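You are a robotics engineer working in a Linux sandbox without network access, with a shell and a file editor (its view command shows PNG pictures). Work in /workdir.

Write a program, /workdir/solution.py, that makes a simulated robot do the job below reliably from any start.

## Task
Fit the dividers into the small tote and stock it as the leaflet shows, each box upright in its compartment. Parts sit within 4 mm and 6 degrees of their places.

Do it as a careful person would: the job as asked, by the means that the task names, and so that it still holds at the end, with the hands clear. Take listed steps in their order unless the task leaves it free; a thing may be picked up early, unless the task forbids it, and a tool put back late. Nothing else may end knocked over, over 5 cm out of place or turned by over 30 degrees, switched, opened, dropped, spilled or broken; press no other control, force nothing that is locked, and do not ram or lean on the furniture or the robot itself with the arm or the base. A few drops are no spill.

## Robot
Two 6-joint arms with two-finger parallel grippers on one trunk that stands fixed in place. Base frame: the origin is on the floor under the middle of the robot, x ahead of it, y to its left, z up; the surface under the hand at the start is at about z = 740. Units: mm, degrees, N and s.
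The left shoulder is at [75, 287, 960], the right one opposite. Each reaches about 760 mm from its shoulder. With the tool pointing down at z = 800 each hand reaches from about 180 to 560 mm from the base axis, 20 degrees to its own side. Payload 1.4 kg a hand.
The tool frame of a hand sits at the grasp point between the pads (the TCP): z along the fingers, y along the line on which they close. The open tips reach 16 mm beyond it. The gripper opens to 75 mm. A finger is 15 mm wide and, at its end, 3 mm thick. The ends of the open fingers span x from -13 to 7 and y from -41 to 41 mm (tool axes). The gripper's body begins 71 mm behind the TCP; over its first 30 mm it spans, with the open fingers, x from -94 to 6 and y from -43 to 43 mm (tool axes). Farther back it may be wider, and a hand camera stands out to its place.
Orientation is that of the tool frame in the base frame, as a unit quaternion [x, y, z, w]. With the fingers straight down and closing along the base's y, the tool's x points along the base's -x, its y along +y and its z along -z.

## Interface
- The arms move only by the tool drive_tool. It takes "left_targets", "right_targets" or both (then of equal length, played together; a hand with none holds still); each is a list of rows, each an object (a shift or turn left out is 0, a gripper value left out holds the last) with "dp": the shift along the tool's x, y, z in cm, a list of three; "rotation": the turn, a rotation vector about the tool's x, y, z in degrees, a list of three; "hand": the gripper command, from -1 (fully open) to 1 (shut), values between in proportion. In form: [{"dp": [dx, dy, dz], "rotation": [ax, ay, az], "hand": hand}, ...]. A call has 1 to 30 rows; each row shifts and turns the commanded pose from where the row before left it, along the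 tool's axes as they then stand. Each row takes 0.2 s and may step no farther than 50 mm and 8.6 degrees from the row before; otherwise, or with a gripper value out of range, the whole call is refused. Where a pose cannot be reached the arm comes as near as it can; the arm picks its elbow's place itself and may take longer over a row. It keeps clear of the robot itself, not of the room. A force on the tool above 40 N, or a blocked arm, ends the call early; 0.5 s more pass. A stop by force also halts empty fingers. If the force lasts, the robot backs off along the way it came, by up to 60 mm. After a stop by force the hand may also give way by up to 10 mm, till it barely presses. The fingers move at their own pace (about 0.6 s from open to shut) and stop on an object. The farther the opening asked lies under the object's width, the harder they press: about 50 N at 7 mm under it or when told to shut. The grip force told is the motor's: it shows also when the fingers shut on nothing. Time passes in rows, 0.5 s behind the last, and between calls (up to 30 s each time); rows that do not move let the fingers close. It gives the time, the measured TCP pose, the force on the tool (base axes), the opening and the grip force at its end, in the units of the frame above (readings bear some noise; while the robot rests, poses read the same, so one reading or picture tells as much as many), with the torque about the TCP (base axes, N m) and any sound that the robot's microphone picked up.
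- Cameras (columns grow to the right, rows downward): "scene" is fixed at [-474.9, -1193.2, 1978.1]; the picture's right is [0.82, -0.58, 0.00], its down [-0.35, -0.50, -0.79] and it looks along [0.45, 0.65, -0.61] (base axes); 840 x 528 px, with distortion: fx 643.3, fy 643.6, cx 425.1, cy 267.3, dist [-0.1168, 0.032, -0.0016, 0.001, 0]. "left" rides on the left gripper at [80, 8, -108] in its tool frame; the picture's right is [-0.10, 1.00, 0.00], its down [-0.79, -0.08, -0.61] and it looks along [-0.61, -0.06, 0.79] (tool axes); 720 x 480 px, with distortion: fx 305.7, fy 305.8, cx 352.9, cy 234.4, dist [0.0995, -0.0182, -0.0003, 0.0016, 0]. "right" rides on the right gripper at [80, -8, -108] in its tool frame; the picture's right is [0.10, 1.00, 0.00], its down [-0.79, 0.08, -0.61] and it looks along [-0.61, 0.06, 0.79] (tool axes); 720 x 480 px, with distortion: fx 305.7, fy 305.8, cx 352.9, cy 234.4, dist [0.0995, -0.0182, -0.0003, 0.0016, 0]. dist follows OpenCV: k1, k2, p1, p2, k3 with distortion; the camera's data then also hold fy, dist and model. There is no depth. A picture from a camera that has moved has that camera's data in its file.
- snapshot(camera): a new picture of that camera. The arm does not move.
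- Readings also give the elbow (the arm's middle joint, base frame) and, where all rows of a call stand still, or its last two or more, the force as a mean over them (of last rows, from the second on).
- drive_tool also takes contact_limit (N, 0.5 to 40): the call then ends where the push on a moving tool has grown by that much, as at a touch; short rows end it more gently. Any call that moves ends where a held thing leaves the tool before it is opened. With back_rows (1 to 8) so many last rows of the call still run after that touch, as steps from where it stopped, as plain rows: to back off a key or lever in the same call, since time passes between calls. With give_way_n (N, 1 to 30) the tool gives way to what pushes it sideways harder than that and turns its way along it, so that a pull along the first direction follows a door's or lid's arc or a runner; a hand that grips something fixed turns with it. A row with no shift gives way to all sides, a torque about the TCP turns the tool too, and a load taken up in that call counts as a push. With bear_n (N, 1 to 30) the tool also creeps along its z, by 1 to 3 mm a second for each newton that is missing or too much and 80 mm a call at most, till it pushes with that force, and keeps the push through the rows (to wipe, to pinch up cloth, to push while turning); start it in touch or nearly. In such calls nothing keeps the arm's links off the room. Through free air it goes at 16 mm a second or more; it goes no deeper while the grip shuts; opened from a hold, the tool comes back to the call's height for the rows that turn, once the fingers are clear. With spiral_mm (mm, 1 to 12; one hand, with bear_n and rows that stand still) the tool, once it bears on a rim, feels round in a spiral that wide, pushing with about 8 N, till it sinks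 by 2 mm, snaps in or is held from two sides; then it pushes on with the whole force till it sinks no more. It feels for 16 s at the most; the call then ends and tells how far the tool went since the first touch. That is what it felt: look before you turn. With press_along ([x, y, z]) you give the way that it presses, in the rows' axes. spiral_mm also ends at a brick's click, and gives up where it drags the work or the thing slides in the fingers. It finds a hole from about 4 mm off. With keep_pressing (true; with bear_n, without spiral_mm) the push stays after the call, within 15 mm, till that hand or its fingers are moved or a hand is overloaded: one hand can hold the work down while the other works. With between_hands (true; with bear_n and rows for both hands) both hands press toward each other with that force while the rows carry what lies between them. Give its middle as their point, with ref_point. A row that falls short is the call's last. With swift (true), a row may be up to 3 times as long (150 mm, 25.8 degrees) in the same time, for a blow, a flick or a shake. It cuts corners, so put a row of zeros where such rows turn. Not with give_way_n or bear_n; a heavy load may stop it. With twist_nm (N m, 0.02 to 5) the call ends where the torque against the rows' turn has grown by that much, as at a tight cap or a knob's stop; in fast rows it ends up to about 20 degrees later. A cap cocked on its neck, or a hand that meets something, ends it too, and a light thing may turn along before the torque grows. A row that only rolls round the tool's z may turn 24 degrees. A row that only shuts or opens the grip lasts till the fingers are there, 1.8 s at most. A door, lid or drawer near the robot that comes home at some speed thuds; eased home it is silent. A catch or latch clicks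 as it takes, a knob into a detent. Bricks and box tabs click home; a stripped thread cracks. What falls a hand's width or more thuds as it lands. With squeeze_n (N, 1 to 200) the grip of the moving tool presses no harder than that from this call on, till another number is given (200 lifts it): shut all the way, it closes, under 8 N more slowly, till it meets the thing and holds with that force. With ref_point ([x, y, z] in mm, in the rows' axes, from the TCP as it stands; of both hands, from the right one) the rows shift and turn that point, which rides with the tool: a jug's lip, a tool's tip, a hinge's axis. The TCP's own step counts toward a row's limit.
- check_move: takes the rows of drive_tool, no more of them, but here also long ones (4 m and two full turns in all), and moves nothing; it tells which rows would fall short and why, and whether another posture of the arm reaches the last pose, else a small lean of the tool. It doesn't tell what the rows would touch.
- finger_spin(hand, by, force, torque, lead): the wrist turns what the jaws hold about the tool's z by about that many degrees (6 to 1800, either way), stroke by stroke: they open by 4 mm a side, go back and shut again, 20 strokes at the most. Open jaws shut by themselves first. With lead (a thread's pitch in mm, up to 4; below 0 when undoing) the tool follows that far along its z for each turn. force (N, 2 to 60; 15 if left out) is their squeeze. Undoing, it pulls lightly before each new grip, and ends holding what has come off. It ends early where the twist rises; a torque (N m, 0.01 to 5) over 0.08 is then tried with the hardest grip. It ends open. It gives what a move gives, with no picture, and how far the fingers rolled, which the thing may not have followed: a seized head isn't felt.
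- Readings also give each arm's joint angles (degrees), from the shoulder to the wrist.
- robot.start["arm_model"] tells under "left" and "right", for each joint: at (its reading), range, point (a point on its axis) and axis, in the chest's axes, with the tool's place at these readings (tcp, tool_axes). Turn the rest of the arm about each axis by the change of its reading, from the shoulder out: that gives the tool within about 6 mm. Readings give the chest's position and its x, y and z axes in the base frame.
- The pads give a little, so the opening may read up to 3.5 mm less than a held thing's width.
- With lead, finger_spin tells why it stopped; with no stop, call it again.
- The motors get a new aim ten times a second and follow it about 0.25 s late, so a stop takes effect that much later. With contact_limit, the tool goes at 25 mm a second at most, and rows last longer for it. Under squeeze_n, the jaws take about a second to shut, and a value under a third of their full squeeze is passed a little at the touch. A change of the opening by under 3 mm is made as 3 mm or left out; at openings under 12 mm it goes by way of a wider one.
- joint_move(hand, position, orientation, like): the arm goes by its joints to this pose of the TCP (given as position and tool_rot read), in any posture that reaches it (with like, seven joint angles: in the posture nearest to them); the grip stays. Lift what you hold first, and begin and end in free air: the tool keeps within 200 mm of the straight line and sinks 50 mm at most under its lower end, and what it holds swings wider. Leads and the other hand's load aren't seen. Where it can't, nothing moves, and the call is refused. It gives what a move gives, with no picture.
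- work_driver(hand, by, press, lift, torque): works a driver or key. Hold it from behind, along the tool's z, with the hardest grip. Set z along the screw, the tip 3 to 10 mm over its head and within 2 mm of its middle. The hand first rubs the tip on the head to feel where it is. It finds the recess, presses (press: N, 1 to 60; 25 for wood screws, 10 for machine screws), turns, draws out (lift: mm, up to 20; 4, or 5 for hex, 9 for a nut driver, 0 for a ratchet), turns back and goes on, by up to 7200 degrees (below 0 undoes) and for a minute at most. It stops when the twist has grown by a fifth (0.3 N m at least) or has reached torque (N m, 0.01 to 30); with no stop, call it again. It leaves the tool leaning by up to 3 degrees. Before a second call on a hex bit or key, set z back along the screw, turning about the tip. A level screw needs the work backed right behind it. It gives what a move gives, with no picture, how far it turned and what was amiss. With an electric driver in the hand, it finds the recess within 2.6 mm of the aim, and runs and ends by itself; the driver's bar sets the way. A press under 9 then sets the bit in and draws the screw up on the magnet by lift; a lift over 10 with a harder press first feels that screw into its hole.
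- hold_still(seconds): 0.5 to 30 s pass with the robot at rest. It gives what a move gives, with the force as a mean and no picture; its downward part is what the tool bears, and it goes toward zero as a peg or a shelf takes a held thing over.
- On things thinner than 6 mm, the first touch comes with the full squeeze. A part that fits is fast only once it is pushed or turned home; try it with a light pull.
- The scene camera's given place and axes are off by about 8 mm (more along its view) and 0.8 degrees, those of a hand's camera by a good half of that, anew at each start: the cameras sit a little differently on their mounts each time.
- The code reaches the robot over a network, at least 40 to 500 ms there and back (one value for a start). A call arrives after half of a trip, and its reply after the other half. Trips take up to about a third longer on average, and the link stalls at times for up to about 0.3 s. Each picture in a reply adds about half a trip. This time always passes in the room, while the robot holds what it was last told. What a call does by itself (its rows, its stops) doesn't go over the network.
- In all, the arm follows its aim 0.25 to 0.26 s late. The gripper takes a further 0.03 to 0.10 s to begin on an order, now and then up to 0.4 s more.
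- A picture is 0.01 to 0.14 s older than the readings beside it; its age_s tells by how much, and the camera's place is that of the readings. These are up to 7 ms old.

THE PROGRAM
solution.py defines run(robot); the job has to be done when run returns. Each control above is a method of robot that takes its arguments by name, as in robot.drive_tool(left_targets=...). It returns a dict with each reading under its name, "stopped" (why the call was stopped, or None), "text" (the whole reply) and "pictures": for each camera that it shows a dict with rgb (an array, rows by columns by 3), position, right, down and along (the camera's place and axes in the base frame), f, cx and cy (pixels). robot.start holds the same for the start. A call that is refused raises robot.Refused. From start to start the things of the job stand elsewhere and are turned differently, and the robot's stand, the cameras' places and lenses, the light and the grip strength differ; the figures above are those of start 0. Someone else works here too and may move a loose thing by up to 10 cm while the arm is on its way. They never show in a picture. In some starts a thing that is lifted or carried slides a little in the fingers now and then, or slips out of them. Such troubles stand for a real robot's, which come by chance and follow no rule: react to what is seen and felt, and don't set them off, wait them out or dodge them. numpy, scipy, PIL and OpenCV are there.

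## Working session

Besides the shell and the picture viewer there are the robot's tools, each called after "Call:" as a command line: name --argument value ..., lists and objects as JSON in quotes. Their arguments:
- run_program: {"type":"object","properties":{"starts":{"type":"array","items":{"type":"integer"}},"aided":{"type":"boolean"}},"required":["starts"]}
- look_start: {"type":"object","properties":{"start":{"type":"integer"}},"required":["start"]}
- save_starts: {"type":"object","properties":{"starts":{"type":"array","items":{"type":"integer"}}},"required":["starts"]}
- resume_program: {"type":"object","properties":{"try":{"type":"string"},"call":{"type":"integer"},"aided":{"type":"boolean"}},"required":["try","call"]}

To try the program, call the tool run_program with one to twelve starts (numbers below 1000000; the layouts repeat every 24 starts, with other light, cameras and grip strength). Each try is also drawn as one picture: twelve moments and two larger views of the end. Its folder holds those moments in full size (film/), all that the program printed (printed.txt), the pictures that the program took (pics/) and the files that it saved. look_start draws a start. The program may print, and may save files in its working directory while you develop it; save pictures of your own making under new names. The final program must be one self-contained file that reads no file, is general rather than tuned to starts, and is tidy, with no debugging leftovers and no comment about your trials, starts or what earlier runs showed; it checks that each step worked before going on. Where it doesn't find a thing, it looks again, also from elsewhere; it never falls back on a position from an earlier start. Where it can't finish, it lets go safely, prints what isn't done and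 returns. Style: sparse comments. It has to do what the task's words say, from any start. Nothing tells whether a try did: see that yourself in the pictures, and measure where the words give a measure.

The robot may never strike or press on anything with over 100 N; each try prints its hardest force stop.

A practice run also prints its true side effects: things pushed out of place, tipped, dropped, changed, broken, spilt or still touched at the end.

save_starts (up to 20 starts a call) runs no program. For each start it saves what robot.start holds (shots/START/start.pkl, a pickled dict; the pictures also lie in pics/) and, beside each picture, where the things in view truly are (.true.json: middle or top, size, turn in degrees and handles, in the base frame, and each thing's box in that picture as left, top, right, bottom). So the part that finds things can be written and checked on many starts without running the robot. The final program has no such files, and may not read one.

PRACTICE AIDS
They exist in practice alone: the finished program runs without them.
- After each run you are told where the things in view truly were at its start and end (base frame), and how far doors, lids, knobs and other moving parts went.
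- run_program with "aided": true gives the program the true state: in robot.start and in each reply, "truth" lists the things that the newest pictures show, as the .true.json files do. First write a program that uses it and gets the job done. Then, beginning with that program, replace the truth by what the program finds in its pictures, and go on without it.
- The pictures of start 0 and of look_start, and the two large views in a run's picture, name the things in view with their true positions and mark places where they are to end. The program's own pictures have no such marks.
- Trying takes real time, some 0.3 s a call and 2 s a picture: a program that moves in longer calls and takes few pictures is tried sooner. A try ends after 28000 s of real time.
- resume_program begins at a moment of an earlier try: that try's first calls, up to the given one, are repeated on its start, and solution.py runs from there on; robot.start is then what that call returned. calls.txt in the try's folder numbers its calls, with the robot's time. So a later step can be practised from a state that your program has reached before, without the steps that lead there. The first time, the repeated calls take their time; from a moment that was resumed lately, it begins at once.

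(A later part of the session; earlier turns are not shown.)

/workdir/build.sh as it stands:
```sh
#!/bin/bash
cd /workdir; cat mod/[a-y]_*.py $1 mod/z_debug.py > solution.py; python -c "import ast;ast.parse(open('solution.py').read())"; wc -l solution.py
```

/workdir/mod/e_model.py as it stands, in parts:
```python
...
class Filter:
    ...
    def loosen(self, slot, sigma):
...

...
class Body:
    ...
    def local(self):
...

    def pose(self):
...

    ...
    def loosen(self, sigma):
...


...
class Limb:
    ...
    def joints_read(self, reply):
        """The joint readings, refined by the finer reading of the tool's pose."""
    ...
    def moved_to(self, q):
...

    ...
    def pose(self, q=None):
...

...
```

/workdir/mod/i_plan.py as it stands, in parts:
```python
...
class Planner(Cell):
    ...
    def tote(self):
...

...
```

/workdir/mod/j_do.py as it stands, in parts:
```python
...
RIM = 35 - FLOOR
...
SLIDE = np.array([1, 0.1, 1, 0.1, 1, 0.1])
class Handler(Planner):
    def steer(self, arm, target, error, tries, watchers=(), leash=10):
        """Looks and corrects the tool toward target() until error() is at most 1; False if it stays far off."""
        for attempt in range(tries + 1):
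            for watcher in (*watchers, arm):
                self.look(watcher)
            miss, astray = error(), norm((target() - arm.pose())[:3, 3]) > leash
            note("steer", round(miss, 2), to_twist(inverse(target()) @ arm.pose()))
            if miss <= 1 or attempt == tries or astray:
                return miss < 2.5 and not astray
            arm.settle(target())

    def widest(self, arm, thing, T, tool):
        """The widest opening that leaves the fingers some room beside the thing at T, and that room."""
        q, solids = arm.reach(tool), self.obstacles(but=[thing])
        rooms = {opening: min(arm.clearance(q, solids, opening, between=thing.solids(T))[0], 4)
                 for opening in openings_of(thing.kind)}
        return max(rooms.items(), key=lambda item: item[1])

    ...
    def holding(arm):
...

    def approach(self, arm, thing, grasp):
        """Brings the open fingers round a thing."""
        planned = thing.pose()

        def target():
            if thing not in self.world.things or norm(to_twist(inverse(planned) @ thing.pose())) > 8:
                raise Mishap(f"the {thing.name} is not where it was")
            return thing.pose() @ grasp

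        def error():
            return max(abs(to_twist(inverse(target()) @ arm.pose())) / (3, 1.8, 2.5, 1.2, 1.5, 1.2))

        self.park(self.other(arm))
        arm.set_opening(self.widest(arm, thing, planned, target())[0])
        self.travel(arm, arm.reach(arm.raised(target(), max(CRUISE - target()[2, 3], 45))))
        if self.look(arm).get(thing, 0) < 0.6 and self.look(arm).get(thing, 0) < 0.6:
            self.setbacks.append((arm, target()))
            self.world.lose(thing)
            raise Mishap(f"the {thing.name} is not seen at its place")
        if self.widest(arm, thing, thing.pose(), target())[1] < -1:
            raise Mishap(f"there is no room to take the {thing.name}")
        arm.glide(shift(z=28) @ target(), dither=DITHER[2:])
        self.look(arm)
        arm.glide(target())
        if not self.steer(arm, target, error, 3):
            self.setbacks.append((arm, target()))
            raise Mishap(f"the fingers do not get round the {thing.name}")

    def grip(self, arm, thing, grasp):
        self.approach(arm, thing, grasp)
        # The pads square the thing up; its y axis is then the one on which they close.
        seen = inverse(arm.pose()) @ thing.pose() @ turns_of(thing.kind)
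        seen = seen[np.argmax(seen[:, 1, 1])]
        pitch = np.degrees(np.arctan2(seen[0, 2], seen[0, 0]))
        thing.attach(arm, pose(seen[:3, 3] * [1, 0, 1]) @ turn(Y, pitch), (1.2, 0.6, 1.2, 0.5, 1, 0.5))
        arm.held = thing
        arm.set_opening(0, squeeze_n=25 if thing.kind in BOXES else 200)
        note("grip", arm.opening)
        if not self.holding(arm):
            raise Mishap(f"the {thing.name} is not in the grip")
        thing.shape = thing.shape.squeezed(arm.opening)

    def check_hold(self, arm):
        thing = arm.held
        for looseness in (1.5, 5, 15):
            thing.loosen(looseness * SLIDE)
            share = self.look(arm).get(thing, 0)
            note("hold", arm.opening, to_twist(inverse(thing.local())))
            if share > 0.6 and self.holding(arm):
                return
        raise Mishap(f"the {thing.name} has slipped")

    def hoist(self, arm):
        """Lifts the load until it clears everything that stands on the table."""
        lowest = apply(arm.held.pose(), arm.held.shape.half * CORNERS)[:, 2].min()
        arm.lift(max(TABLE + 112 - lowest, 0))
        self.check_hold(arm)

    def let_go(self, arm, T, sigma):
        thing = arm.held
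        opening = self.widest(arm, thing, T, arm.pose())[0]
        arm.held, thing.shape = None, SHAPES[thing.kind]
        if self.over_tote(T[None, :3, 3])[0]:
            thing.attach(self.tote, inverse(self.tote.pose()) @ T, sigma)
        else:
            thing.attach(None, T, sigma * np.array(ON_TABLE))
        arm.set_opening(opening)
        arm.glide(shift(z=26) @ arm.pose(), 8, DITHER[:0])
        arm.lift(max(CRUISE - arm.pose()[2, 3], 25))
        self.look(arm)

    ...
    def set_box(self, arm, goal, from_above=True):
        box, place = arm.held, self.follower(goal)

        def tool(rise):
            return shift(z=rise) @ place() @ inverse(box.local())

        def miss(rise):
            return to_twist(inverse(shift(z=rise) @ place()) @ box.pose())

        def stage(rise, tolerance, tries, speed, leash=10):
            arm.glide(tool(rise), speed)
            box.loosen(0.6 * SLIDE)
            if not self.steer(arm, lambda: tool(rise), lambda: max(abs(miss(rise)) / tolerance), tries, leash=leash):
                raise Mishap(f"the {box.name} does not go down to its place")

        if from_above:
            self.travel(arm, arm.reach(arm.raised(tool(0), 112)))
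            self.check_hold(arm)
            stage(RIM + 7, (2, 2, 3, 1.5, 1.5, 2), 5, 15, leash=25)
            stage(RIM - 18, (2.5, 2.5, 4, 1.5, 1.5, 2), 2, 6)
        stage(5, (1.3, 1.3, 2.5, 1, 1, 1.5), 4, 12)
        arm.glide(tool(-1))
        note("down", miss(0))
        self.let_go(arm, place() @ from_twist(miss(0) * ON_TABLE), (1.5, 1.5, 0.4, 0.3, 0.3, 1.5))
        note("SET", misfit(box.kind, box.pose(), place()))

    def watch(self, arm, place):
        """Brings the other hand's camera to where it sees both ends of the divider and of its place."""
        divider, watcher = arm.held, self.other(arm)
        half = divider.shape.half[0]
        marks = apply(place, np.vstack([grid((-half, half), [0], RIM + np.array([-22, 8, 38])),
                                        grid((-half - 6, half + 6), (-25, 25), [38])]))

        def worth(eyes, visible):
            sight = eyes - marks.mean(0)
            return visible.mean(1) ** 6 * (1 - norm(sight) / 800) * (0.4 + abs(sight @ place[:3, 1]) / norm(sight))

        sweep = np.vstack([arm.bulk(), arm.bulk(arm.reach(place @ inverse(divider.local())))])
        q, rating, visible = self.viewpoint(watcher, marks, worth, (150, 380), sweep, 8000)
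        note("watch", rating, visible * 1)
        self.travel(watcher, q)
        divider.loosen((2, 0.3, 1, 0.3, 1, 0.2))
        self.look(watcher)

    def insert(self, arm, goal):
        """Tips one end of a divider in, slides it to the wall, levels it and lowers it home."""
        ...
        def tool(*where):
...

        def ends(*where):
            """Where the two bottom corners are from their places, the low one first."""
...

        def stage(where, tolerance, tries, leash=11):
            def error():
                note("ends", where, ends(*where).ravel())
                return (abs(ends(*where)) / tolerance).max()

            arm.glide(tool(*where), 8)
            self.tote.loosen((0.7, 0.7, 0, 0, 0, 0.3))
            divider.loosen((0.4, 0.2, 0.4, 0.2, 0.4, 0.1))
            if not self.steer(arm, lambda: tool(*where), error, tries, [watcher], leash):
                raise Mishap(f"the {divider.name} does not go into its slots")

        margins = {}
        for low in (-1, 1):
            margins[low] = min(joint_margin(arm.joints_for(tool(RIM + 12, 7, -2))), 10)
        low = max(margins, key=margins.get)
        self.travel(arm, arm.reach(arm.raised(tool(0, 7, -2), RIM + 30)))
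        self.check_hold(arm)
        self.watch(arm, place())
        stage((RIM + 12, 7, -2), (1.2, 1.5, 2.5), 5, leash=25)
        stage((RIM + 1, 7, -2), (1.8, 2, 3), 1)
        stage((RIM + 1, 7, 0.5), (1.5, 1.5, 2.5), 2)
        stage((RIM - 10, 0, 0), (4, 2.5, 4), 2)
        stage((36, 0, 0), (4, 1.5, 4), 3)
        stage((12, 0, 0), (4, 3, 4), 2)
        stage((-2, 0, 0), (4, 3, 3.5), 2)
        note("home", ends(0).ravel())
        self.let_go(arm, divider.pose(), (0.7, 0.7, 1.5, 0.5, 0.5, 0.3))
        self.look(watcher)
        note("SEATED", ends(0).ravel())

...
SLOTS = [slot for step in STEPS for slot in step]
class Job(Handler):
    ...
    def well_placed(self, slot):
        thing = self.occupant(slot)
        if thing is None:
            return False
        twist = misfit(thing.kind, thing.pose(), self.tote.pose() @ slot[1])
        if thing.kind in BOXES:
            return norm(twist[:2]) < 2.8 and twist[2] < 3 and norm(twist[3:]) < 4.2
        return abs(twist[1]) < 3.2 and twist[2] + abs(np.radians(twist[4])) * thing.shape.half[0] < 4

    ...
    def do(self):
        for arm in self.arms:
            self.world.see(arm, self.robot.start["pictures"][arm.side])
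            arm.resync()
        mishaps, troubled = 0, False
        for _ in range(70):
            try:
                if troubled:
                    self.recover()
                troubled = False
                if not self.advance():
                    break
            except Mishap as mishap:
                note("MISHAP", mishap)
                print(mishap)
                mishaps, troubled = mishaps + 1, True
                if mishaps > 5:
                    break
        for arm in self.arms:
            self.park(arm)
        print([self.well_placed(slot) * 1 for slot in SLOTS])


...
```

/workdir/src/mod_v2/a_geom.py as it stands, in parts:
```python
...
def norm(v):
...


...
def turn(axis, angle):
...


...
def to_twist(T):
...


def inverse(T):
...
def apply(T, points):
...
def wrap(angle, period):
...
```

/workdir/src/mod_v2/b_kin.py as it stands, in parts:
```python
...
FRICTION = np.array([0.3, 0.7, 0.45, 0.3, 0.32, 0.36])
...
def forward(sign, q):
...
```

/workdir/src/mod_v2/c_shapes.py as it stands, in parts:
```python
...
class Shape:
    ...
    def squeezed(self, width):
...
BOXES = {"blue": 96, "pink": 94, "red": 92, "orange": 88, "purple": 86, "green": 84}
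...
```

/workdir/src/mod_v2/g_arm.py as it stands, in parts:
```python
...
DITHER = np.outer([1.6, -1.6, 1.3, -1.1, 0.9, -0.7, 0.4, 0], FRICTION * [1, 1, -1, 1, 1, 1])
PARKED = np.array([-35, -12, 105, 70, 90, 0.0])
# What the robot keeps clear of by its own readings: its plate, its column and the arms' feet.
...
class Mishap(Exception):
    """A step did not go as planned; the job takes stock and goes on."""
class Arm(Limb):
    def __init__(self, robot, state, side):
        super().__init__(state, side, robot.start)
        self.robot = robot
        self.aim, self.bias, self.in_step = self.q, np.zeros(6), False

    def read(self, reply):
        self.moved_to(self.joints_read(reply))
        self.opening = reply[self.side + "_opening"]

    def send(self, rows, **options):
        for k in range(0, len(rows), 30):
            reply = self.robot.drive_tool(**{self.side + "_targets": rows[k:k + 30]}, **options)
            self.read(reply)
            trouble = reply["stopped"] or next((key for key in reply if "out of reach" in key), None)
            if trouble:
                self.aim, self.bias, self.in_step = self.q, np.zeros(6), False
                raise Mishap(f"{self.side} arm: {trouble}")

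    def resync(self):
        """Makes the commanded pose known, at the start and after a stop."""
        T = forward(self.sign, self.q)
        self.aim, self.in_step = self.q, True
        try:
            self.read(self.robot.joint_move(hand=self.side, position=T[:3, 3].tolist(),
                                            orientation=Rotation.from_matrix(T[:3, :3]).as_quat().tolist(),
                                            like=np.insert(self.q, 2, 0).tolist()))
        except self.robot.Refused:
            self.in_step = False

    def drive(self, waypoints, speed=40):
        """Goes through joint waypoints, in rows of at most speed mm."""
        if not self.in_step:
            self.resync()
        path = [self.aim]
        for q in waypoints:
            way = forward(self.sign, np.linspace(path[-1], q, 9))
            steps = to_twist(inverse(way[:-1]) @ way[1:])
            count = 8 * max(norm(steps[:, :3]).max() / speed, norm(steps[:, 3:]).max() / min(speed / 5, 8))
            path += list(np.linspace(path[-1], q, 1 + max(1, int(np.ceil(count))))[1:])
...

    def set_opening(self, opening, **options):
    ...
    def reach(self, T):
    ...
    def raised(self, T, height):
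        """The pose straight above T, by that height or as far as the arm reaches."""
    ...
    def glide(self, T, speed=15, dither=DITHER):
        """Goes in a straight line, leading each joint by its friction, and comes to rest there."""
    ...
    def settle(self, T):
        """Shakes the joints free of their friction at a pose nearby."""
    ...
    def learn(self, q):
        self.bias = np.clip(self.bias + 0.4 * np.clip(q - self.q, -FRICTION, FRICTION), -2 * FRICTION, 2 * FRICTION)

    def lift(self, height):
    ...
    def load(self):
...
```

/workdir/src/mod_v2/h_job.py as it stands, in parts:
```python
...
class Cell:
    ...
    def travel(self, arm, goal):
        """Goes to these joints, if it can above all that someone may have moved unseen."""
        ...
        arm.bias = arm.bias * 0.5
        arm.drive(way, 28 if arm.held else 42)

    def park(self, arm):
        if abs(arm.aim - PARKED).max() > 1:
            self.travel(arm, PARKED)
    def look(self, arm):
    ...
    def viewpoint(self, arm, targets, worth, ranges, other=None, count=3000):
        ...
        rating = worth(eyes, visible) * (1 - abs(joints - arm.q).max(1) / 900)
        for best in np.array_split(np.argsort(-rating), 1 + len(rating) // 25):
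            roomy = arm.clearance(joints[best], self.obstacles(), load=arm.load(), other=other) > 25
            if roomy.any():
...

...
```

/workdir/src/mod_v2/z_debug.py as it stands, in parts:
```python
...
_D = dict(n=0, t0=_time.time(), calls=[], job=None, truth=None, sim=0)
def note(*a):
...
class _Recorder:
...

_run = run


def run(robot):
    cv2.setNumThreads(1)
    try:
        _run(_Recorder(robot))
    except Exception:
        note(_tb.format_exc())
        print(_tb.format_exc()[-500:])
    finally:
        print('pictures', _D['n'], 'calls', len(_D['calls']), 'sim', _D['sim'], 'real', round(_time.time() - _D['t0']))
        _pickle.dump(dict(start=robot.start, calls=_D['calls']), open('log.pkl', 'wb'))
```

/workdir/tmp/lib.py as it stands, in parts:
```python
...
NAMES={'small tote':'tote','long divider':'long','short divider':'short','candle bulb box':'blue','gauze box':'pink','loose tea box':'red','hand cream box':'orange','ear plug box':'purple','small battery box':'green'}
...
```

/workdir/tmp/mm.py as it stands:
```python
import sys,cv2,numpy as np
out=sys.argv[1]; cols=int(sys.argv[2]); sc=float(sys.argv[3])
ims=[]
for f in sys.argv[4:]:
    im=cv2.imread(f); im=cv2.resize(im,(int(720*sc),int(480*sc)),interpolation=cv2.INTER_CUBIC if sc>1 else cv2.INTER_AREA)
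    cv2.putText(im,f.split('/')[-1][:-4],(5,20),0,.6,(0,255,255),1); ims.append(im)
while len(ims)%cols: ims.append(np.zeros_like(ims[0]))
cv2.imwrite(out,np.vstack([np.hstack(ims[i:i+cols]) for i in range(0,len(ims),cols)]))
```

```bash
cd /workdir && cat > tmp/sub.py <<'E'
def sub(f,a,b):
    f='/workdir/mod/'+f if '/' not in f else f
    s=open(f).read(); assert s.count(a)==1,(f,a,s.count(a)); open(f,'w').write(s.replace(a,b))
def between(f,a,b,new):
    f='/workdir/mod/'+f
    s=open(f).read(); assert s.count(a)==1,(f,a,s.count(a)); i=s.index(a); j=s.index(b,i); open(f,'w').write(s[:i]+new+s[j:])
E
python - <<'E'
exec(open('/workdir/tmp/sub.py').read())
sub('g_arm.py','PARKED = ','MOST_BIAS = np.array([0.6, 1.4, 1.0, 2.5, 1.5, 1.2])\nPARKED = ')
between('g_arm.py','    def read(self','    def drive(','''    def read(self, reply):
        self.moved_to(self.joints_read(reply))
        self.opening = reply[self.side + "_opening"]

    def send(self, rows, **options):
        for k in range(0, len(rows), 30):
            reply = self.robot.drive_tool(**{self.side + "_targets": rows[k:k + 30]}, **options)
            self.read(reply)
            trouble = reply["stopped"] or next((key for key in reply if "out of reach" in key), None)
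            if trouble:
                self.aim, self.bias, self.rows_since_sync = self.q, np.zeros(6), np.inf
                raise Mishap(f"{self.side} arm: {trouble}")
        self.rows_since_sync += len(rows)

    def resync(self):
        """Makes the commanded pose known: rows only add to it, and their errors add up."""
        T = forward(self.sign, self.aim)
        try:
            self.read(self.robot.joint_move(hand=self.side, position=T[:3, 3].tolist(),
                                            orientation=Rotation.from_matrix(T[:3, :3]).as_quat().tolist(),
                                            like=np.insert(self.aim, 2, 0).tolist()))
            self.rows_since_sync = 0
        except self.robot.Refused:
            note("REFUSED resync")
            pass

''')
sub('g_arm.py','self.aim, self.bias, self.in_step = self.q, np.zeros(6), False\n\n    def read','self.aim, self.bias, self.rows_since_sync = self.q, np.zeros(6), np.inf\n\n    def read')
sub('g_arm.py','        if not self.in_step:\n','        if self.rows_since_sync == np.inf:\n')
sub('g_arm.py','''        self.bias = np.clip(self.bias + 0.4 * np.clip(q - self.q, -FRICTION, FRICTION), -2 * FRICTION, 2 * FRICTION)
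''','''        """Takes a part of the miss into the bias; less of what mere friction may explain."""
        miss = np.clip(q - self.q, -2.5 * FRICTION, 2.5 * FRICTION)
        self.bias = np.clip(self.bias + 0.8 * miss - 0.4 * np.clip(miss, -FRICTION, FRICTION), -MOST_BIAS, MOST_BIAS)
''')
sub('h_job.py','''        arm.drive(way, 28 if arm.held else 42)
''','''        arm.drive(way, 28 if arm.held else 42)
        if arm.rows_since_sync > 200:
            arm.resync()
''')
sub('h_job.py','''        for best in np.array_split(np.argsort(-rating), 1 + len(rating) // 25):
''','''        order = np.argsort(-rating)
        for best in (order[k:k + 25] for k in range(0, len(order), 25)):
''')
between('j_do.py','    def steer(','    def widest(','''    def steer(self, arm, target, error, tries, watchers=(), leash=10):
        """Corrects the tool toward target() until the pictures put error() at 1 or less; False if it stays far off."""
        def astray():
            return norm((target() - arm.pose())[:3, 3]) > leash

        for _ in range(tries):
            for _ in range(2):
                if error() > 0.8 and not astray():
                    arm.settle(target())
            for watcher in (*watchers, arm):
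                self.look(watcher)
            note("steer", round(error(), 2), to_twist(inverse(target()) @ arm.pose()))
            if error() <= 1 or astray():
                break
        return error() < 2.5 and not astray()

''')
sub('j_do.py','''        thing.shape = thing.shape.squeezed(arm.opening)
''','''        if thing.kind in BOXES:
            thing.shape = thing.shape.squeezed(arm.opening + 0.3)
''')
between('j_do.py','    def check_hold(','    def hoist(','''    def check_hold(self, arm, watcher=None):
        """Finds in pictures how the load sits in the fingers."""
        thing = arm.held
        for looseness in (1.5, 5, 15):
            thing.loosen(looseness * SLIDE)
            share = self.look(watcher or arm).get(thing, 0)
            note("hold", arm.opening, to_twist(inverse(thing.local())))
            if share > 0.55 and self.holding(arm):
                return
        raise Mishap(f"the {thing.name} has slipped")

''')
sub('j_do.py','''        divider.loosen((2, 0.3, 1, 0.3, 1, 0.2))
        self.look(watcher)
''','''        self.check_hold(arm, watcher)
''')
sub('j_do.py','''        arm.set_opening(opening)
''','''        arm.set_opening(opening)
        arm.bias = np.zeros(6)
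''')
between('j_do.py','        def stage(rise, tolerance','        note("down"','''        def stage(rise, tolerance, tries, speed, leash=10):
            arm.glide(tool(rise), speed)
            box.loosen(0.4 * SLIDE)
            if not self.steer(arm, lambda: tool(rise), lambda: max(abs(miss(rise)) / tolerance), tries, leash=leash):
                raise Mishap(f"the {box.name} does not go down to its place")

        if from_above:
            self.travel(arm, arm.reach(arm.raised(tool(0), 112)))
            self.check_hold(arm)
            stage(RIM + 7, (2, 2, 3, 1.5, 1.5, 2), 4, 15, leash=25)
            stage(RIM - 18, (2.5, 2.5, 4, 1.5, 1.5, 2), 2, 6)
        stage(5, (1.3, 1.3, 2.5, 1, 1, 1.5), 3, 12)
        for _ in range(4):
            arm.settle(tool(-0.5))
            if max(abs(miss(0)[:3]) / (1, 1, 1.5)) < 1:
                break
''')
sub('j_do.py','''            def error():
                note("ends", where, ends(*where).ravel())
                return (abs(ends(*where)) / tolerance).max()

''','')
sub('j_do.py','''            if not self.steer(arm, lambda: tool(*where), error, tries, [watcher], leash):
                raise Mishap(f"the {divider.name} does not go into its slots")
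''','''            if not self.steer(arm, lambda: tool(*where), lambda: (abs(ends(*where)) / tolerance).max(),
                              tries, [watcher], leash):
                note("ends", where, ends(*where).ravel())
                raise Mishap(f"the {divider.name} does not go into its slots")
            note("ends", where, ends(*where).ravel())
''')
between('j_do.py','        stage((RIM + 12, 7, -2)','        note("home"','''        stage((RIM + 12, 7, -2), (1.2, 1.5, 2.5), 5, leash=25)
        stage((RIM + 1, 7, -2), (1.8, 2, 3), 1)
        stage((RIM + 1, 7, 0.5), (1.5, 1.5, 2.5), 2)
        stage((RIM - 10, 0, 0), (4, 2.5, 4), 2)
        stage((36, 0, 0), (4, 1.5, 4), 2)
        stage((12, 0, 0), (4, 3, 4), 2)
        stage((-2, 0, 0), (4, 3, 3.5), 2)
''')
sub('j_do.py','if not self.steer(arm, target, error, 3):','if not self.steer(arm, target, error, 3, leash=12):')
sub('j_do.py','''        print([self.well_placed(slot) * 1 for slot in SLOTS])''','''        print(*[int(self.well_placed(slot)) for slot in SLOTS], sep="")''')
sub('z_debug.py','''_run = run
''','''_run = run
_init = Job.__init__


def _init2(self, robot):
    _D['job'] = self
    _init(self, robot)


Job.__init__ = _init2


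def _report():
    job = _D['job']
    truth = {}
    for name, k, r in _D['calls']:
        if name == 'snapshot' and r.get('truth'):
            _D['truth'] = r['truth']
    for t in job.world.things:
        if t.parent is job.tote: note('FINAL', t.kind, to_twist(t.local()))
    note('FINAL tote', to_twist(job.tote.pose()))
''')
sub('z_debug.py','''        _run(_Recorder(robot))
''','''        _run(_Recorder(robot))
        _report()
''')
E
./build.sh; python - <<'E'
import pickle
d=pickle.load(open('/workdir/runs/013_start22/log.pkl','rb'))
r=[r for n,k,r in d['calls'] if n=='snapshot'][-1];print(r.keys(),type(r.get('truth')),str(r.get('truth'))[:600]);print(len(r['truth']))
E
```

```text
1852 solution.py
dict_keys(['stopped', 'text', 'taken', 'truth', 'pictures']) <class 'list'> [{'name': 'small tote', 'centre': [441.0, -12.0, 775.0], 'size': [310.0, 210.0, 70.0], 'yaw': -90.0, 'tilt': 0, 'foot_top_z': [740.0, 810.0]}, {'name': 'long divider', 'centre': [408.0, -13.0, 774.0], 'size': [292.0, 3.0, 60.0], 'yaw': -90.0, 'tilt': 0, 'foot_top_z': [744.0, 804.0]}, {'name': 'long divider', 'centre': [473.0, -13.0, 774.0], 'size': [292.0, 3.0, 60.0], 'yaw': -90.0, 'tilt': 0, 'foot_top_z': [744.0, 804.0]}, {'name': 'short divider', 'centre': [441.0, -87.0, 774.0], 'size': [192.0, 3.0, 60.0], 'yaw': -180.0, 'tilt': 1, 'foot_top_z': [744.0, 804.0]}, {'name': 'short divider', 'ce
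16
```

Call:
run_program --starts '[5,22,0]' --aided true

```text
start 5: the program ran to its end; ended at 1252 s after 713 calls; force stops 0; side effects: none; picture: runs/014_start5/film.png
truly, at the start (base frame, mm): small tote middle [455.0, 41.0, 775.0], turned 94.0 degrees; long divider middle [245.0, -16.0, 776.0], turned -80.0 degrees; long divider middle [288.0, -8.0, 776.0], turned -80.0 degrees; short divider middle [467.0, 337.0, 776.0], turned -68.0 degrees; short divider middle [507.0, 353.0, 776.0], turned -68.0 degrees; short divider middle [548.0, 370.0, 776.0], turned -68.0 degrees; candle bulb box middle [311.0, -328.0, 788.0], turned 28.0 degrees; candle bulb box middle [264.0, 224.0, 788.0], turned 147.0 degrees; gauze box middle [605.0, -380.0, 787.0], turned 44.0 degrees; loose tea box middle [244.0, -437.0, 786.0], turned 143.0 degrees; hand cream box middle [513.0, -208.0, 784.0], turned -117.0 degrees; ear plug box middle [426.0, -484.0, 783.0], turned 20.0 degrees; loose tea box middle [291.0, 365.0, 786.0], turned -119.0 degrees; hand cream box middle [419.0, -197.0, 784.0], turned 39.0 degrees; ear plug box middle [419.0, -336.0, 783.0], turned 94.0 degrees; small battery box middle [635.0, -260.0, 782.0], turned -65.0 degrees
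truly, at the end (base frame, mm): small tote middle [455.0, 41.0, 775.0], turned 94.0 degrees; long divider middle [422.0, 38.0, 774.0], turned -86.0 degrees; long divider middle [488.0, 43.0, 774.0], turned -86.0 degrees; short divider middle [461.0, -33.0, 774.0], turned 4.0 degrees; short divider middle [450.0, 114.0, 774.0], turned 4.0 degrees; short divider middle [455.0, 41.0, 774.0], turned 4.0 degrees; candle bulb box middle [517.0, 82.0, 792.0], turned 94.0 degrees; candle bulb box middle [511.0, 155.0, 792.0], turned -176.0 degrees; gauze box middle [522.0, 8.0, 791.0], turned 4.0 degrees; loose tea box middle [527.0, -66.0, 790.0], turned 94.0 degrees; hand cream box middle [381.0, 146.0, 788.0], turned -86.0 degrees; ear plug box middle [386.0, 74.0, 787.0], turned 94.0 degrees; loose tea box middle [462.0, -70.0, 790.0], turned -176.0 degrees; hand cream box middle [445.0, 151.0, 788.0], turned 94.0 degrees; ear plug box middle [452.0, 78.0, 787.0], turned -176.0 degrees; small battery box middle [389.0, -1.0, 786.0], turned -85.0 degrees
the short divider is not where it was
the purple box is not where it was
1111111111111111
pictures 286 calls 713 sim 1251.8 real 774

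start 22: the program ran to its end; ended at 1422 s after 778 calls; force stops 0; side effects: none; picture: runs/014_start22/film.png
truly, at the start (base frame, mm): small tote middle [441.0, -12.0, 775.0], turned -90.0 degrees; long divider middle [218.0, -1.0, 776.0], turned -94.0 degrees; long divider middle [262.0, -4.0, 776.0], turned -94.0 degrees; short divider middle [461.0, 322.0, 776.0], turned -107.0 degrees; short divider middle [503.0, 309.0, 776.0], turned -107.0 degrees; short divider middle [545.0, 295.0, 776.0], turned -107.0 degrees; candle bulb box middle [467.0, -257.0, 788.0], turned -86.0 degrees; candle bulb box middle [304.0, 270.0, 788.0], turned -142.0 degrees; gauze box middle [519.0, -363.0, 787.0], turned 51.0 degrees; loose tea box middle [653.0, -444.0, 786.0], turned 20.0 degrees; hand cream box middle [631.0, -255.0, 784.0], turned -41.0 degrees; ear plug box middle [391.0, -400.0, 783.0], turned -154.0 degrees; loose tea box middle [335.0, 484.0, 786.0], turned 129.0 degrees; hand cream box middle [336.0, -239.0, 784.0], turned -166.0 degrees; ear plug box middle [269.0, -315.0, 783.0], turned 5.0 degrees; small battery box middle [263.0, -414.0, 782.0], turned -147.0 degrees
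truly, at the end (base frame, mm): small tote middle [441.0, -12.0, 775.0], turned -90.0 degrees; long divider middle [408.0, -13.0, 774.0], turned -90.0 degrees; long divider middle [473.0, -13.0, 774.0], turned -90.0 degrees; short divider middle [441.0, -87.0, 774.0], turned -180.0 degrees; short divider middle [440.0, 62.0, 774.0], turned -180.0 degrees; short divider middle [441.0, -13.0, 774.0], turned -180.0 degrees; candle bulb box middle [506.0, 27.0, 792.0], turned -90.0 degrees; candle bulb box middle [504.0, 98.0, 792.0], turned -90.0 degrees; gauze box middle [503.0, -48.0, 791.0], turned 0.0 degrees; loose tea box middle [504.0, -123.0, 790.0], turned 0.0 degrees; hand cream box middle [373.0, 98.0, 788.0], turned -90.0 degrees; ear plug box middle [374.0, 24.0, 787.0], turned -90.0 degrees; loose tea box middle [443.0, -124.0, 790.0], turned -180.0 degrees; hand cream box middle [439.0, 99.0, 788.0], turned 0.0 degrees; ear plug box middle [440.0, 25.0, 787.0], turned 90.0 degrees; small battery box middle [374.0, -49.0, 786.0], turned -179.0 degrees
the red box is not where it was
1111111111111111
pictures 290 calls 778 sim 1422.4 real 839

start 0: the program ran to its end; ended at 1349 s after 534 calls; force stops 0; side effects: none; picture: runs/014_start0/film.png
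truly, at the start (base frame, mm): small tote middle [454.0, -41.0, 775.0], turned 90.0 degrees; long divider middle [186.0, -32.0, 776.0], turned -91.0 degrees; long divider middle [230.0, -33.0, 776.0], turned -91.0 degrees; short divider middle [358.0, 251.0, 776.0], turned -82.0 degrees; short divider middle [401.0, 257.0, 776.0], turned -82.0 degrees; short divider middle [445.0, 263.0, 776.0], turned -82.0 degrees; candle bulb box middle [204.0, -234.0, 788.0], turned 155.0 degrees; candle bulb box middle [629.0, 240.0, 788.0], turned 171.0 degrees; gauze box middle [285.0, -278.0, 787.0], turned -3.0 degrees; loose tea box middle [294.0, -73.0, 786.0], turned -171.0 degrees; hand cream box middle [430.0, -327.0, 784.0], turned 92.0 degrees; ear plug box middle [549.0, -481.0, 783.0], turned 164.0 degrees; loose tea box middle [272.0, 449.0, 786.0], turned -160.0 degrees; hand cream box middle [389.0, -258.0, 784.0], turned -94.0 degrees; ear plug box middle [348.0, -418.0, 783.0], turned 125.0 degrees; small battery box middle [602.0, -359.0, 782.0], turned -41.0 degrees
truly, at the end (base frame, mm): small tote middle [454.0, -41.0, 775.0], turned 90.0 degrees; long divider middle [242.0, -31.0, 763.0], turned -106.0 degrees; long divider middle [487.0, -42.0, 774.0], turned -90.0 degrees; short divider middle [358.0, 251.0, 776.0], turned -82.0 degrees; short divider middle [401.0, 257.0, 776.0], turned -82.0 degrees; short divider middle [445.0, 263.0, 776.0], turned -82.0 degrees; candle bulb box middle [204.0, -234.0, 788.0], turned 155.0 degrees; candle bulb box middle [629.0, 240.0, 788.0], turned 171.0 degrees; gauze box middle [285.0, -278.0, 787.0], turned -3.0 degrees; loose tea box middle [300.0, -73.0, 786.0], turned -175.0 degrees; hand cream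 box middle [430.0, -327.0, 784.0], turned 92.0 degrees; ear plug box middle [549.0, -481.0, 783.0], turned 164.0 degrees; loose tea box middle [272.0, 449.0, 786.0], turned -160.0 degrees; hand cream box middle [389.0, -258.0, 784.0], turned -94.0 degrees; ear plug box middle [348.0, -418.0, 783.0], turned 125.0 degrees; small battery box middle [602.0, -359.0, 782.0], turned -41.0 degrees
no way is found to fill the place of a long one
right arm: stopped in row 1 (right hand): the held thing left the tool; the commanded pose is now the measured one
no way is found to fill the place of a long one
no way is found to fill the place of a long one
no way is found to fill the place of a long one
no way is found to fill the place of a long one
1000000000000000
pictures 214 calls 534 sim 1348.5 real 638
```

```bash
cd /workdir && cat > tmp/fin.py <<'E'
import sys,pickle,re,numpy as np
sys.path.insert(0,'/workdir/tmp')
exec(open('/workdir/tmp/lib.py').read().split('def overlay')[0])
for run in sys.argv[1:]:
    d=pickle.load(open(f'/workdir/runs/{run}/log.pkl','rb'));log=open(f'/workdir/runs/{run}/log.txt').read()
    S=[r['truth'] for n,k,r in d['calls'] if n=='snapshot' and r.get('truth')]
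    est=[(m[0],np.array(m[1].split(),float)) for m in re.findall(r'FINAL (\w+) \[(.*?)\]',log)]
    out=[]
    if S:
        th={(t['name'],tuple(t['centre'])):t for s in S[-2:] for t in s}.values()
        tote=[t for t in th if 'tote' in t['name']][0];T=pose(tote['centre'])@turn(Z,wrap(tote['yaw']-90,180))
        for kind,L in SLOTS:
            c=[t for t in th if NAMES.get(t['name'])==kind and norm(apply(inverse(T),np.array([t['centre']]))[0]-L[:3,3])<20]
            e=[v[:3]-L[:3,3] for k,v in est if k==kind and norm(v[:3]-L[:3,3])<20]
            p=(apply(inverse(T),np.array([c[0]['centre']]))[0]-L[:3,3]) if c else None
            out.append(f"{kind[:2]} "+(f"{p[0]:.0f},{p[1]:.0f}" if c else '?')+(f"({e[0][0]:.1f},{e[0][1]:.1f})" if e else '(?)'))
    print(run,*[f"{w}{log.count(w)}" for w in ('RETRY','MISHAP','CORRECT','forget','REFUSED','SOUND')],'\n  ',' '.join(out))
E
python tmp/fin.py 014_start5 014_start22; grep -E "forget|DRAG|dragged|MOVE|MISHAP|SOUND|STOPPED|RETRY|CORRECT|hold|grip|new (long|short)" runs/014_start0/log.txt | cut -c1-170 | head -50; grep -h -E "down|SET" runs/014_start{5,22}/log.txt | awk '/down/{d=$0;next}{print d,$0}' | tr -s ' ' | cut -c1-130
```

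```text
014_start5 RETRY0 MISHAP2 CORRECT3 forget0 REFUSED0 SOUND0 
   lo 0,-0(0.4,-1.0) lo -0,-1(0.4,-1.0) sh 1,0(0.9,1.0) sh 0,0(0.5,0.0) sh 0,-1(0.9,-0.2) bl -2,-2(-0.6,-1.5) bl -1,-1(0.0,-0.8) pi -1,-0(-0.0,-1.2) re -1,-0(-0.5,-0.4) or -2,-1(-1.0,-0.1) pu -0,0(0.3,0.4) re -1,0(0.1,-0.4) or -1,-1(0.2,-1.0) pu -1,1(-0.2,1.5) gr -3,-0(-2.3,-0.2) gr ?(-0.3,0.3)
014_start22 RETRY3 MISHAP1 CORRECT4 forget0 REFUSED0 SOUND0 
   lo -1,-1(0.6,0.0) lo -0,-1(0.3,-0.1) sh 0,-1(0.4,-1.1) sh 0,-1(0.6,-0.9) sh -1,-0(-0.1,-0.1) bl -3,-1(-0.8,-0.6) bl -1,2(1.0,2.0) pi -4,1(-2.1,0.6) re -3,0(-2.1,0.2) or -2,-0(-0.6,0.4) pu -1,-0(-0.2,0.4) re 2,-1(2.2,-0.7) or -2,-1(-0.2,-0.4) pu -1,-1(-0.1,-1.7) gr -1,0(-0.4,1.0) gr ?(-0.2,0.1)
[  2]         new long [230. -32.] 0.93 0.89 214.0 1.0 1.0 0.2 True
[  2]         new short [357. 255.] 0.85 0.64 153.0 1.0 1.0 0.29 True
[  3]         new short [443. 268.] 0.96 0.94 147.0 1.0 1.0 0.25 True
[  6]         new short [400. 253.] 0.82 0.65 154.0 1.0 0.96 0.81 True
[ 12]         new long [186. -32.] 0.93 0.85 202.0 1.0 1.0 0.66 True
[ 12] DRAG long right 3.84 [-25.     0.    23.81 179.32  -0.    15.69] [244.63 -52.8  776.  ]
[ 15] grip 2.1
[ 15] dragged [ 21.07  15.86   0.     0.     0.   -18.95] [ 21.27  14.03   0.     0.    -0.   -20.24]
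[ 16] MOVE long right 2.23 [  31.     -0.     24.15 -177.27    0.     31.26] [246.33 -52.18 776.  ] [488.12 -37.96 774.03]
[ 17]         forget long [204. -39. 776.] 0.33 20 0.1
[ 19] grip 2.2
[ 20] hold 2.2 [-30.59  -0.05  24.79  -0.13 160.2    0.36]
[ 21] hold 2.2 [-30.17  -0.18  25.64  -0.12 161.15   0.34]
[ 22] hold 2.2 [-29.75  -0.13  23.42  -0.09 159.81   0.38]
[ 72] MISHAP no way is found to fill the place of a long one
[ 88]         new long [208. -36.] 0.99 0.97 214.0 1.0 1.0 0.51 True
[ 88] MOVE long right 0.71 [ 18.     0.    23.81   0.   170.     0.  ] [207.96 -35.63 776.  ] [422.71 -36.72 774.  ]
[ 91] grip 2.1
[ 92] hold 3.1 [ 17.96   2.39  23.07  -0.4  170.43   0.31]
[ 92] STOPPED stopped in row 1 (right hand): the held thing left the tool; the commanded pose is now the measured one
[ 92] RETRY right arm: stopped in row 1 (right hand): the held thing left the tool; the commanded pose is now the measured one
[ 92] MISHAP right arm: stopped in row 1 (right hand): the held thing left the tool; the commanded pose is now the measured one
[101]         forget short [448. 273. 776.] 0.14 19 0.0
[114]         new short [444. 267.] 0.95 0.92 142.0 1.0 1.0 0.2 True
[124] MISHAP no way is found to fill the place of a long one
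[154] MISHAP no way is found to fill the place of a long one
[184] MISHAP no way is found to fill the place of a long one
[214] MISHAP no way is found to fill the place of a long one
[159] down [ 1.48 1.02 2.29 0.16 -0.39 0.14] [160] SET [ 3.91 0.64 -0.65 -0.1 -0.18 0.6 ]
[167] down [-0.42 0.57 0.06 0.07 -0.01 -0.11] [168] SET [-0.57 -0. -0.42 0.09 0.04 -0.03]
[177] down [-0.41 0.13 0.5 -0.05 0.05 -0.03] [178] SET [-1.17 -0.21 -0.07 -0.04 -0.01 -0.09]
[188] down [-0.53 -0.48 0.25 0.02 0.11 0. ] [189] SET [-0.81 -1. -0.11 -0.08 -0.15 -0.57]
[202] down [ 0.6 -0.39 1.39 -0.22 0.15 0.08] [203] SET [-1.1 1.19 -0.14 -0.24 0.13 0.08]
[212] down [-0.51 0.18 -0.84 -0.09 0. 0.03] [213] SET [-1.51 0.25 -0.24 0.04 -0.2 0.13]
[224] down [ 0.34 0.76 1.49 0.07 -0.29 0.03] [225] SET [ 0.21 0.61 -0.32 -0.01 -0.11 -0.25]
[233] down [-0.06 0.61 1.15 0.11 -0.02 0. ] [234] SET [-0.15 -0.15 -0.07 0.02 -0.15 -0.18]
[243] down [-0.13 -0.32 1.4 0.05 -0.07 -0.04] [244] SET [-2.29 0.3 -0.25 -0.09 -0.37 -0.14]
[256] down [ 0.62 -0.67 0.58 -0.01 -0.07 -0.24] [257] SET [-1.93 0.15 -0.05 0. -0.12 0.19]
[266] down [ 0.32 -0.01 -0.22 -0.05 -0.17 -0.1 ] [267] SET [ 0. 0.26 -0.06 0.02 0.06 -0.16]
[273] down [ 0.19 -0.31 0.48 -0.09 -0.09 -0.05] [274] SET [-0.16 -0.56 -0.03 -0.01 0.02 -0.13]
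[283] down [ 0.65 0.72 0.36 0.27 -0.23 -0.01] [284] SET [ 0.02 1.39 0.17 0.04 -0.03 -0.06]
[143] down [ 0.26 -0.29 1.38 0.25 -0.23 0.06] [144] SET [-1. -0. -0.51 -0.04 -0.25 0.25]
[154] down [ 1.88 1.41 1.01 0.29 -0.22 0.01] [155] SET [ 1.36 1.66 -0.43 0.04 -0.04 -0.09]
[163] down [-0.38 -0.08 0.21 0.1 -0.04 -0.05] [164] SET [-1.21 0.42 -0.82 -0.1 -0.25 -0.2 ]
[172] down [-0.35 -0.09 1.03 -0.07 -0.02 0.12] [173] SET [ 0.06 0.02 -0.56 0.08 0.03 0.23]
[193] down [ 1.55 -0.53 0.68 -0.32 -0.55 0.05] [194] SET [-0.17 -2.72 -0.18 0.02 -0.21 -0.14]
[203] down [ 1.34 -0.25 0.54 -0.06 -0.25 0.04] [204] SET [ 2.9 -0.6 -0.26 0.01 -0.23 -0.34]
[210] down [-0.61 -0.61 -0.33 0.11 -0.02 -0.06] [211] SET [-0.66 -0.93 -0.46 0.05 0.05 0.14]
[221] down [ 0.17 0.82 -0.04 -0.01 -0.18 0.16] [222] SET [ 0.06 0.02 -0.33 -0.07 -0.02 -0.15]
[228] down [-0.2 0.72 1.71 -0.01 0.12 -0.01] [229] SET [-0.6 0.63 -0.03 -0.01 -0.07 0.01]
[240] down [ 0.51 0.01 1.35 0.11 -0.23 0.05] [241] SET [-0.23 -0.43 -0.07 -0.03 -0.33 -0.1 ]
[253] down [ 0.91 0.3 0.23 0.11 -0.31 -0.24] [254] SET [-0.25 0.5 -0.18 -0.05 -0.02 -0.14]
[262] down [ 0.71 0.22 -0.75 0.11 -0.12 0.22] [263] SET [-0.45 1.2 -0.27 -0.07 -0. 0.32]
[280] down [-0.38 -0.73 1.32 0.21 -0.17 -0.04] [281] SET [-4.45 -0.24 -0.3 -0.08 -0.08 -0.4 ]
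[287] down [ 0.01 0.56 0.46 -0.04 -0.04 0.18] [288] SET [-0.11 -1.74 -0.11 0.02 0.06 0.19]
```

View /workdir/runs/014_start0/film.png

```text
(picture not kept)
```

```bash
cd /workdir && cat > tmp/calls.py <<'E'
import pickle,sys
d=pickle.load(open(f'/workdir/runs/{sys.argv[1]}/log.pkl','rb'));n=2;a,b=int(sys.argv[2]),int(sys.argv[3]);s=sys.argv[4]
for i,(name,k,r) in enumerate(d['calls']):
    n+=name=='snapshot'
    if a<=n<=b and name!='snapshot':
        rows=k.get(s+'_targets',[])
        extra={x:r[x] for x in r if not any(x.startswith(p) for p in('left_','right_','chest','text','truth','pictures','time','stopped'))}
        print(i+1,n,name[:5],len(rows),rows[0].get('hand','') if rows else '',r['time'],r[s+'_position'],r[s+'_contact_force'],r[s+'_opening'],r[s+'_finger_force'],r['stopped'] or '',extra or '')
E
python tmp/calls.py 014_start0 89 93 right; python tmp/mm.py tmp/a.png 2 1.2 runs/014_start0/v{091,092,093,094}.jpg
```

```text
218 89 drive 9  532.5 [214.8, -19.1, 828.8] [-0.7, 0.7, 0.5] 24.2 0.2  {"right joints allow a turn about the tool's z of": [130.0, -50.0]}
220 90 drive 10  535.9 [214.4, -19.0, 800.0] [0.1, -1.0, 0.1] 24.2 0.0  {"right joints allow a turn about the tool's z of": [130.0, -20.0]}
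222 91 drive 2 1.0 537.7 [213.8, -18.5, 800.2] [-0.6, -0.4, -0.6] 2.1 49.9  {"right joints allow a turn about the tool's z of": [130.0, -30.0]}
223 91 drive 8  540.0 [213.9, -23.5, 903.2] [-0.4, -1.3, -1.4] 3.1 0.1  {"right joints allow a turn about the tool's z of": [130.0, -110.0]}
225 92 drive 8  542.0 [219.2, -19.3, 909.6] [0.5, 0.7, 0.4] 0.0 37.4 stopped in row 1 (right hand): the held thing left the tool; the commanded pose is now the measured one {"right joints allow a turn about the tool's z of": [130.0, -110.0]}
227 93 drive 2 0.6 544.2 [219.1, -19.4, 909.6] [0.4, 0.1, 0.7] 15.0 0.1  {"right joints allow a turn about the tool's z of": [130.0, -110.0]}
228 93 joint 0  545.3 [219.1, -19.4, 909.6] [0.8, -1.3, 0.2] 15.0 0.0  
229 93 drive 17  549.4 [208.9, -197.4, 916.8] [-0.6, 1.0, 1.5] 15.0 0.0  {"right joints allow a turn about the tool's z of": [90.0, -150.0]}
```

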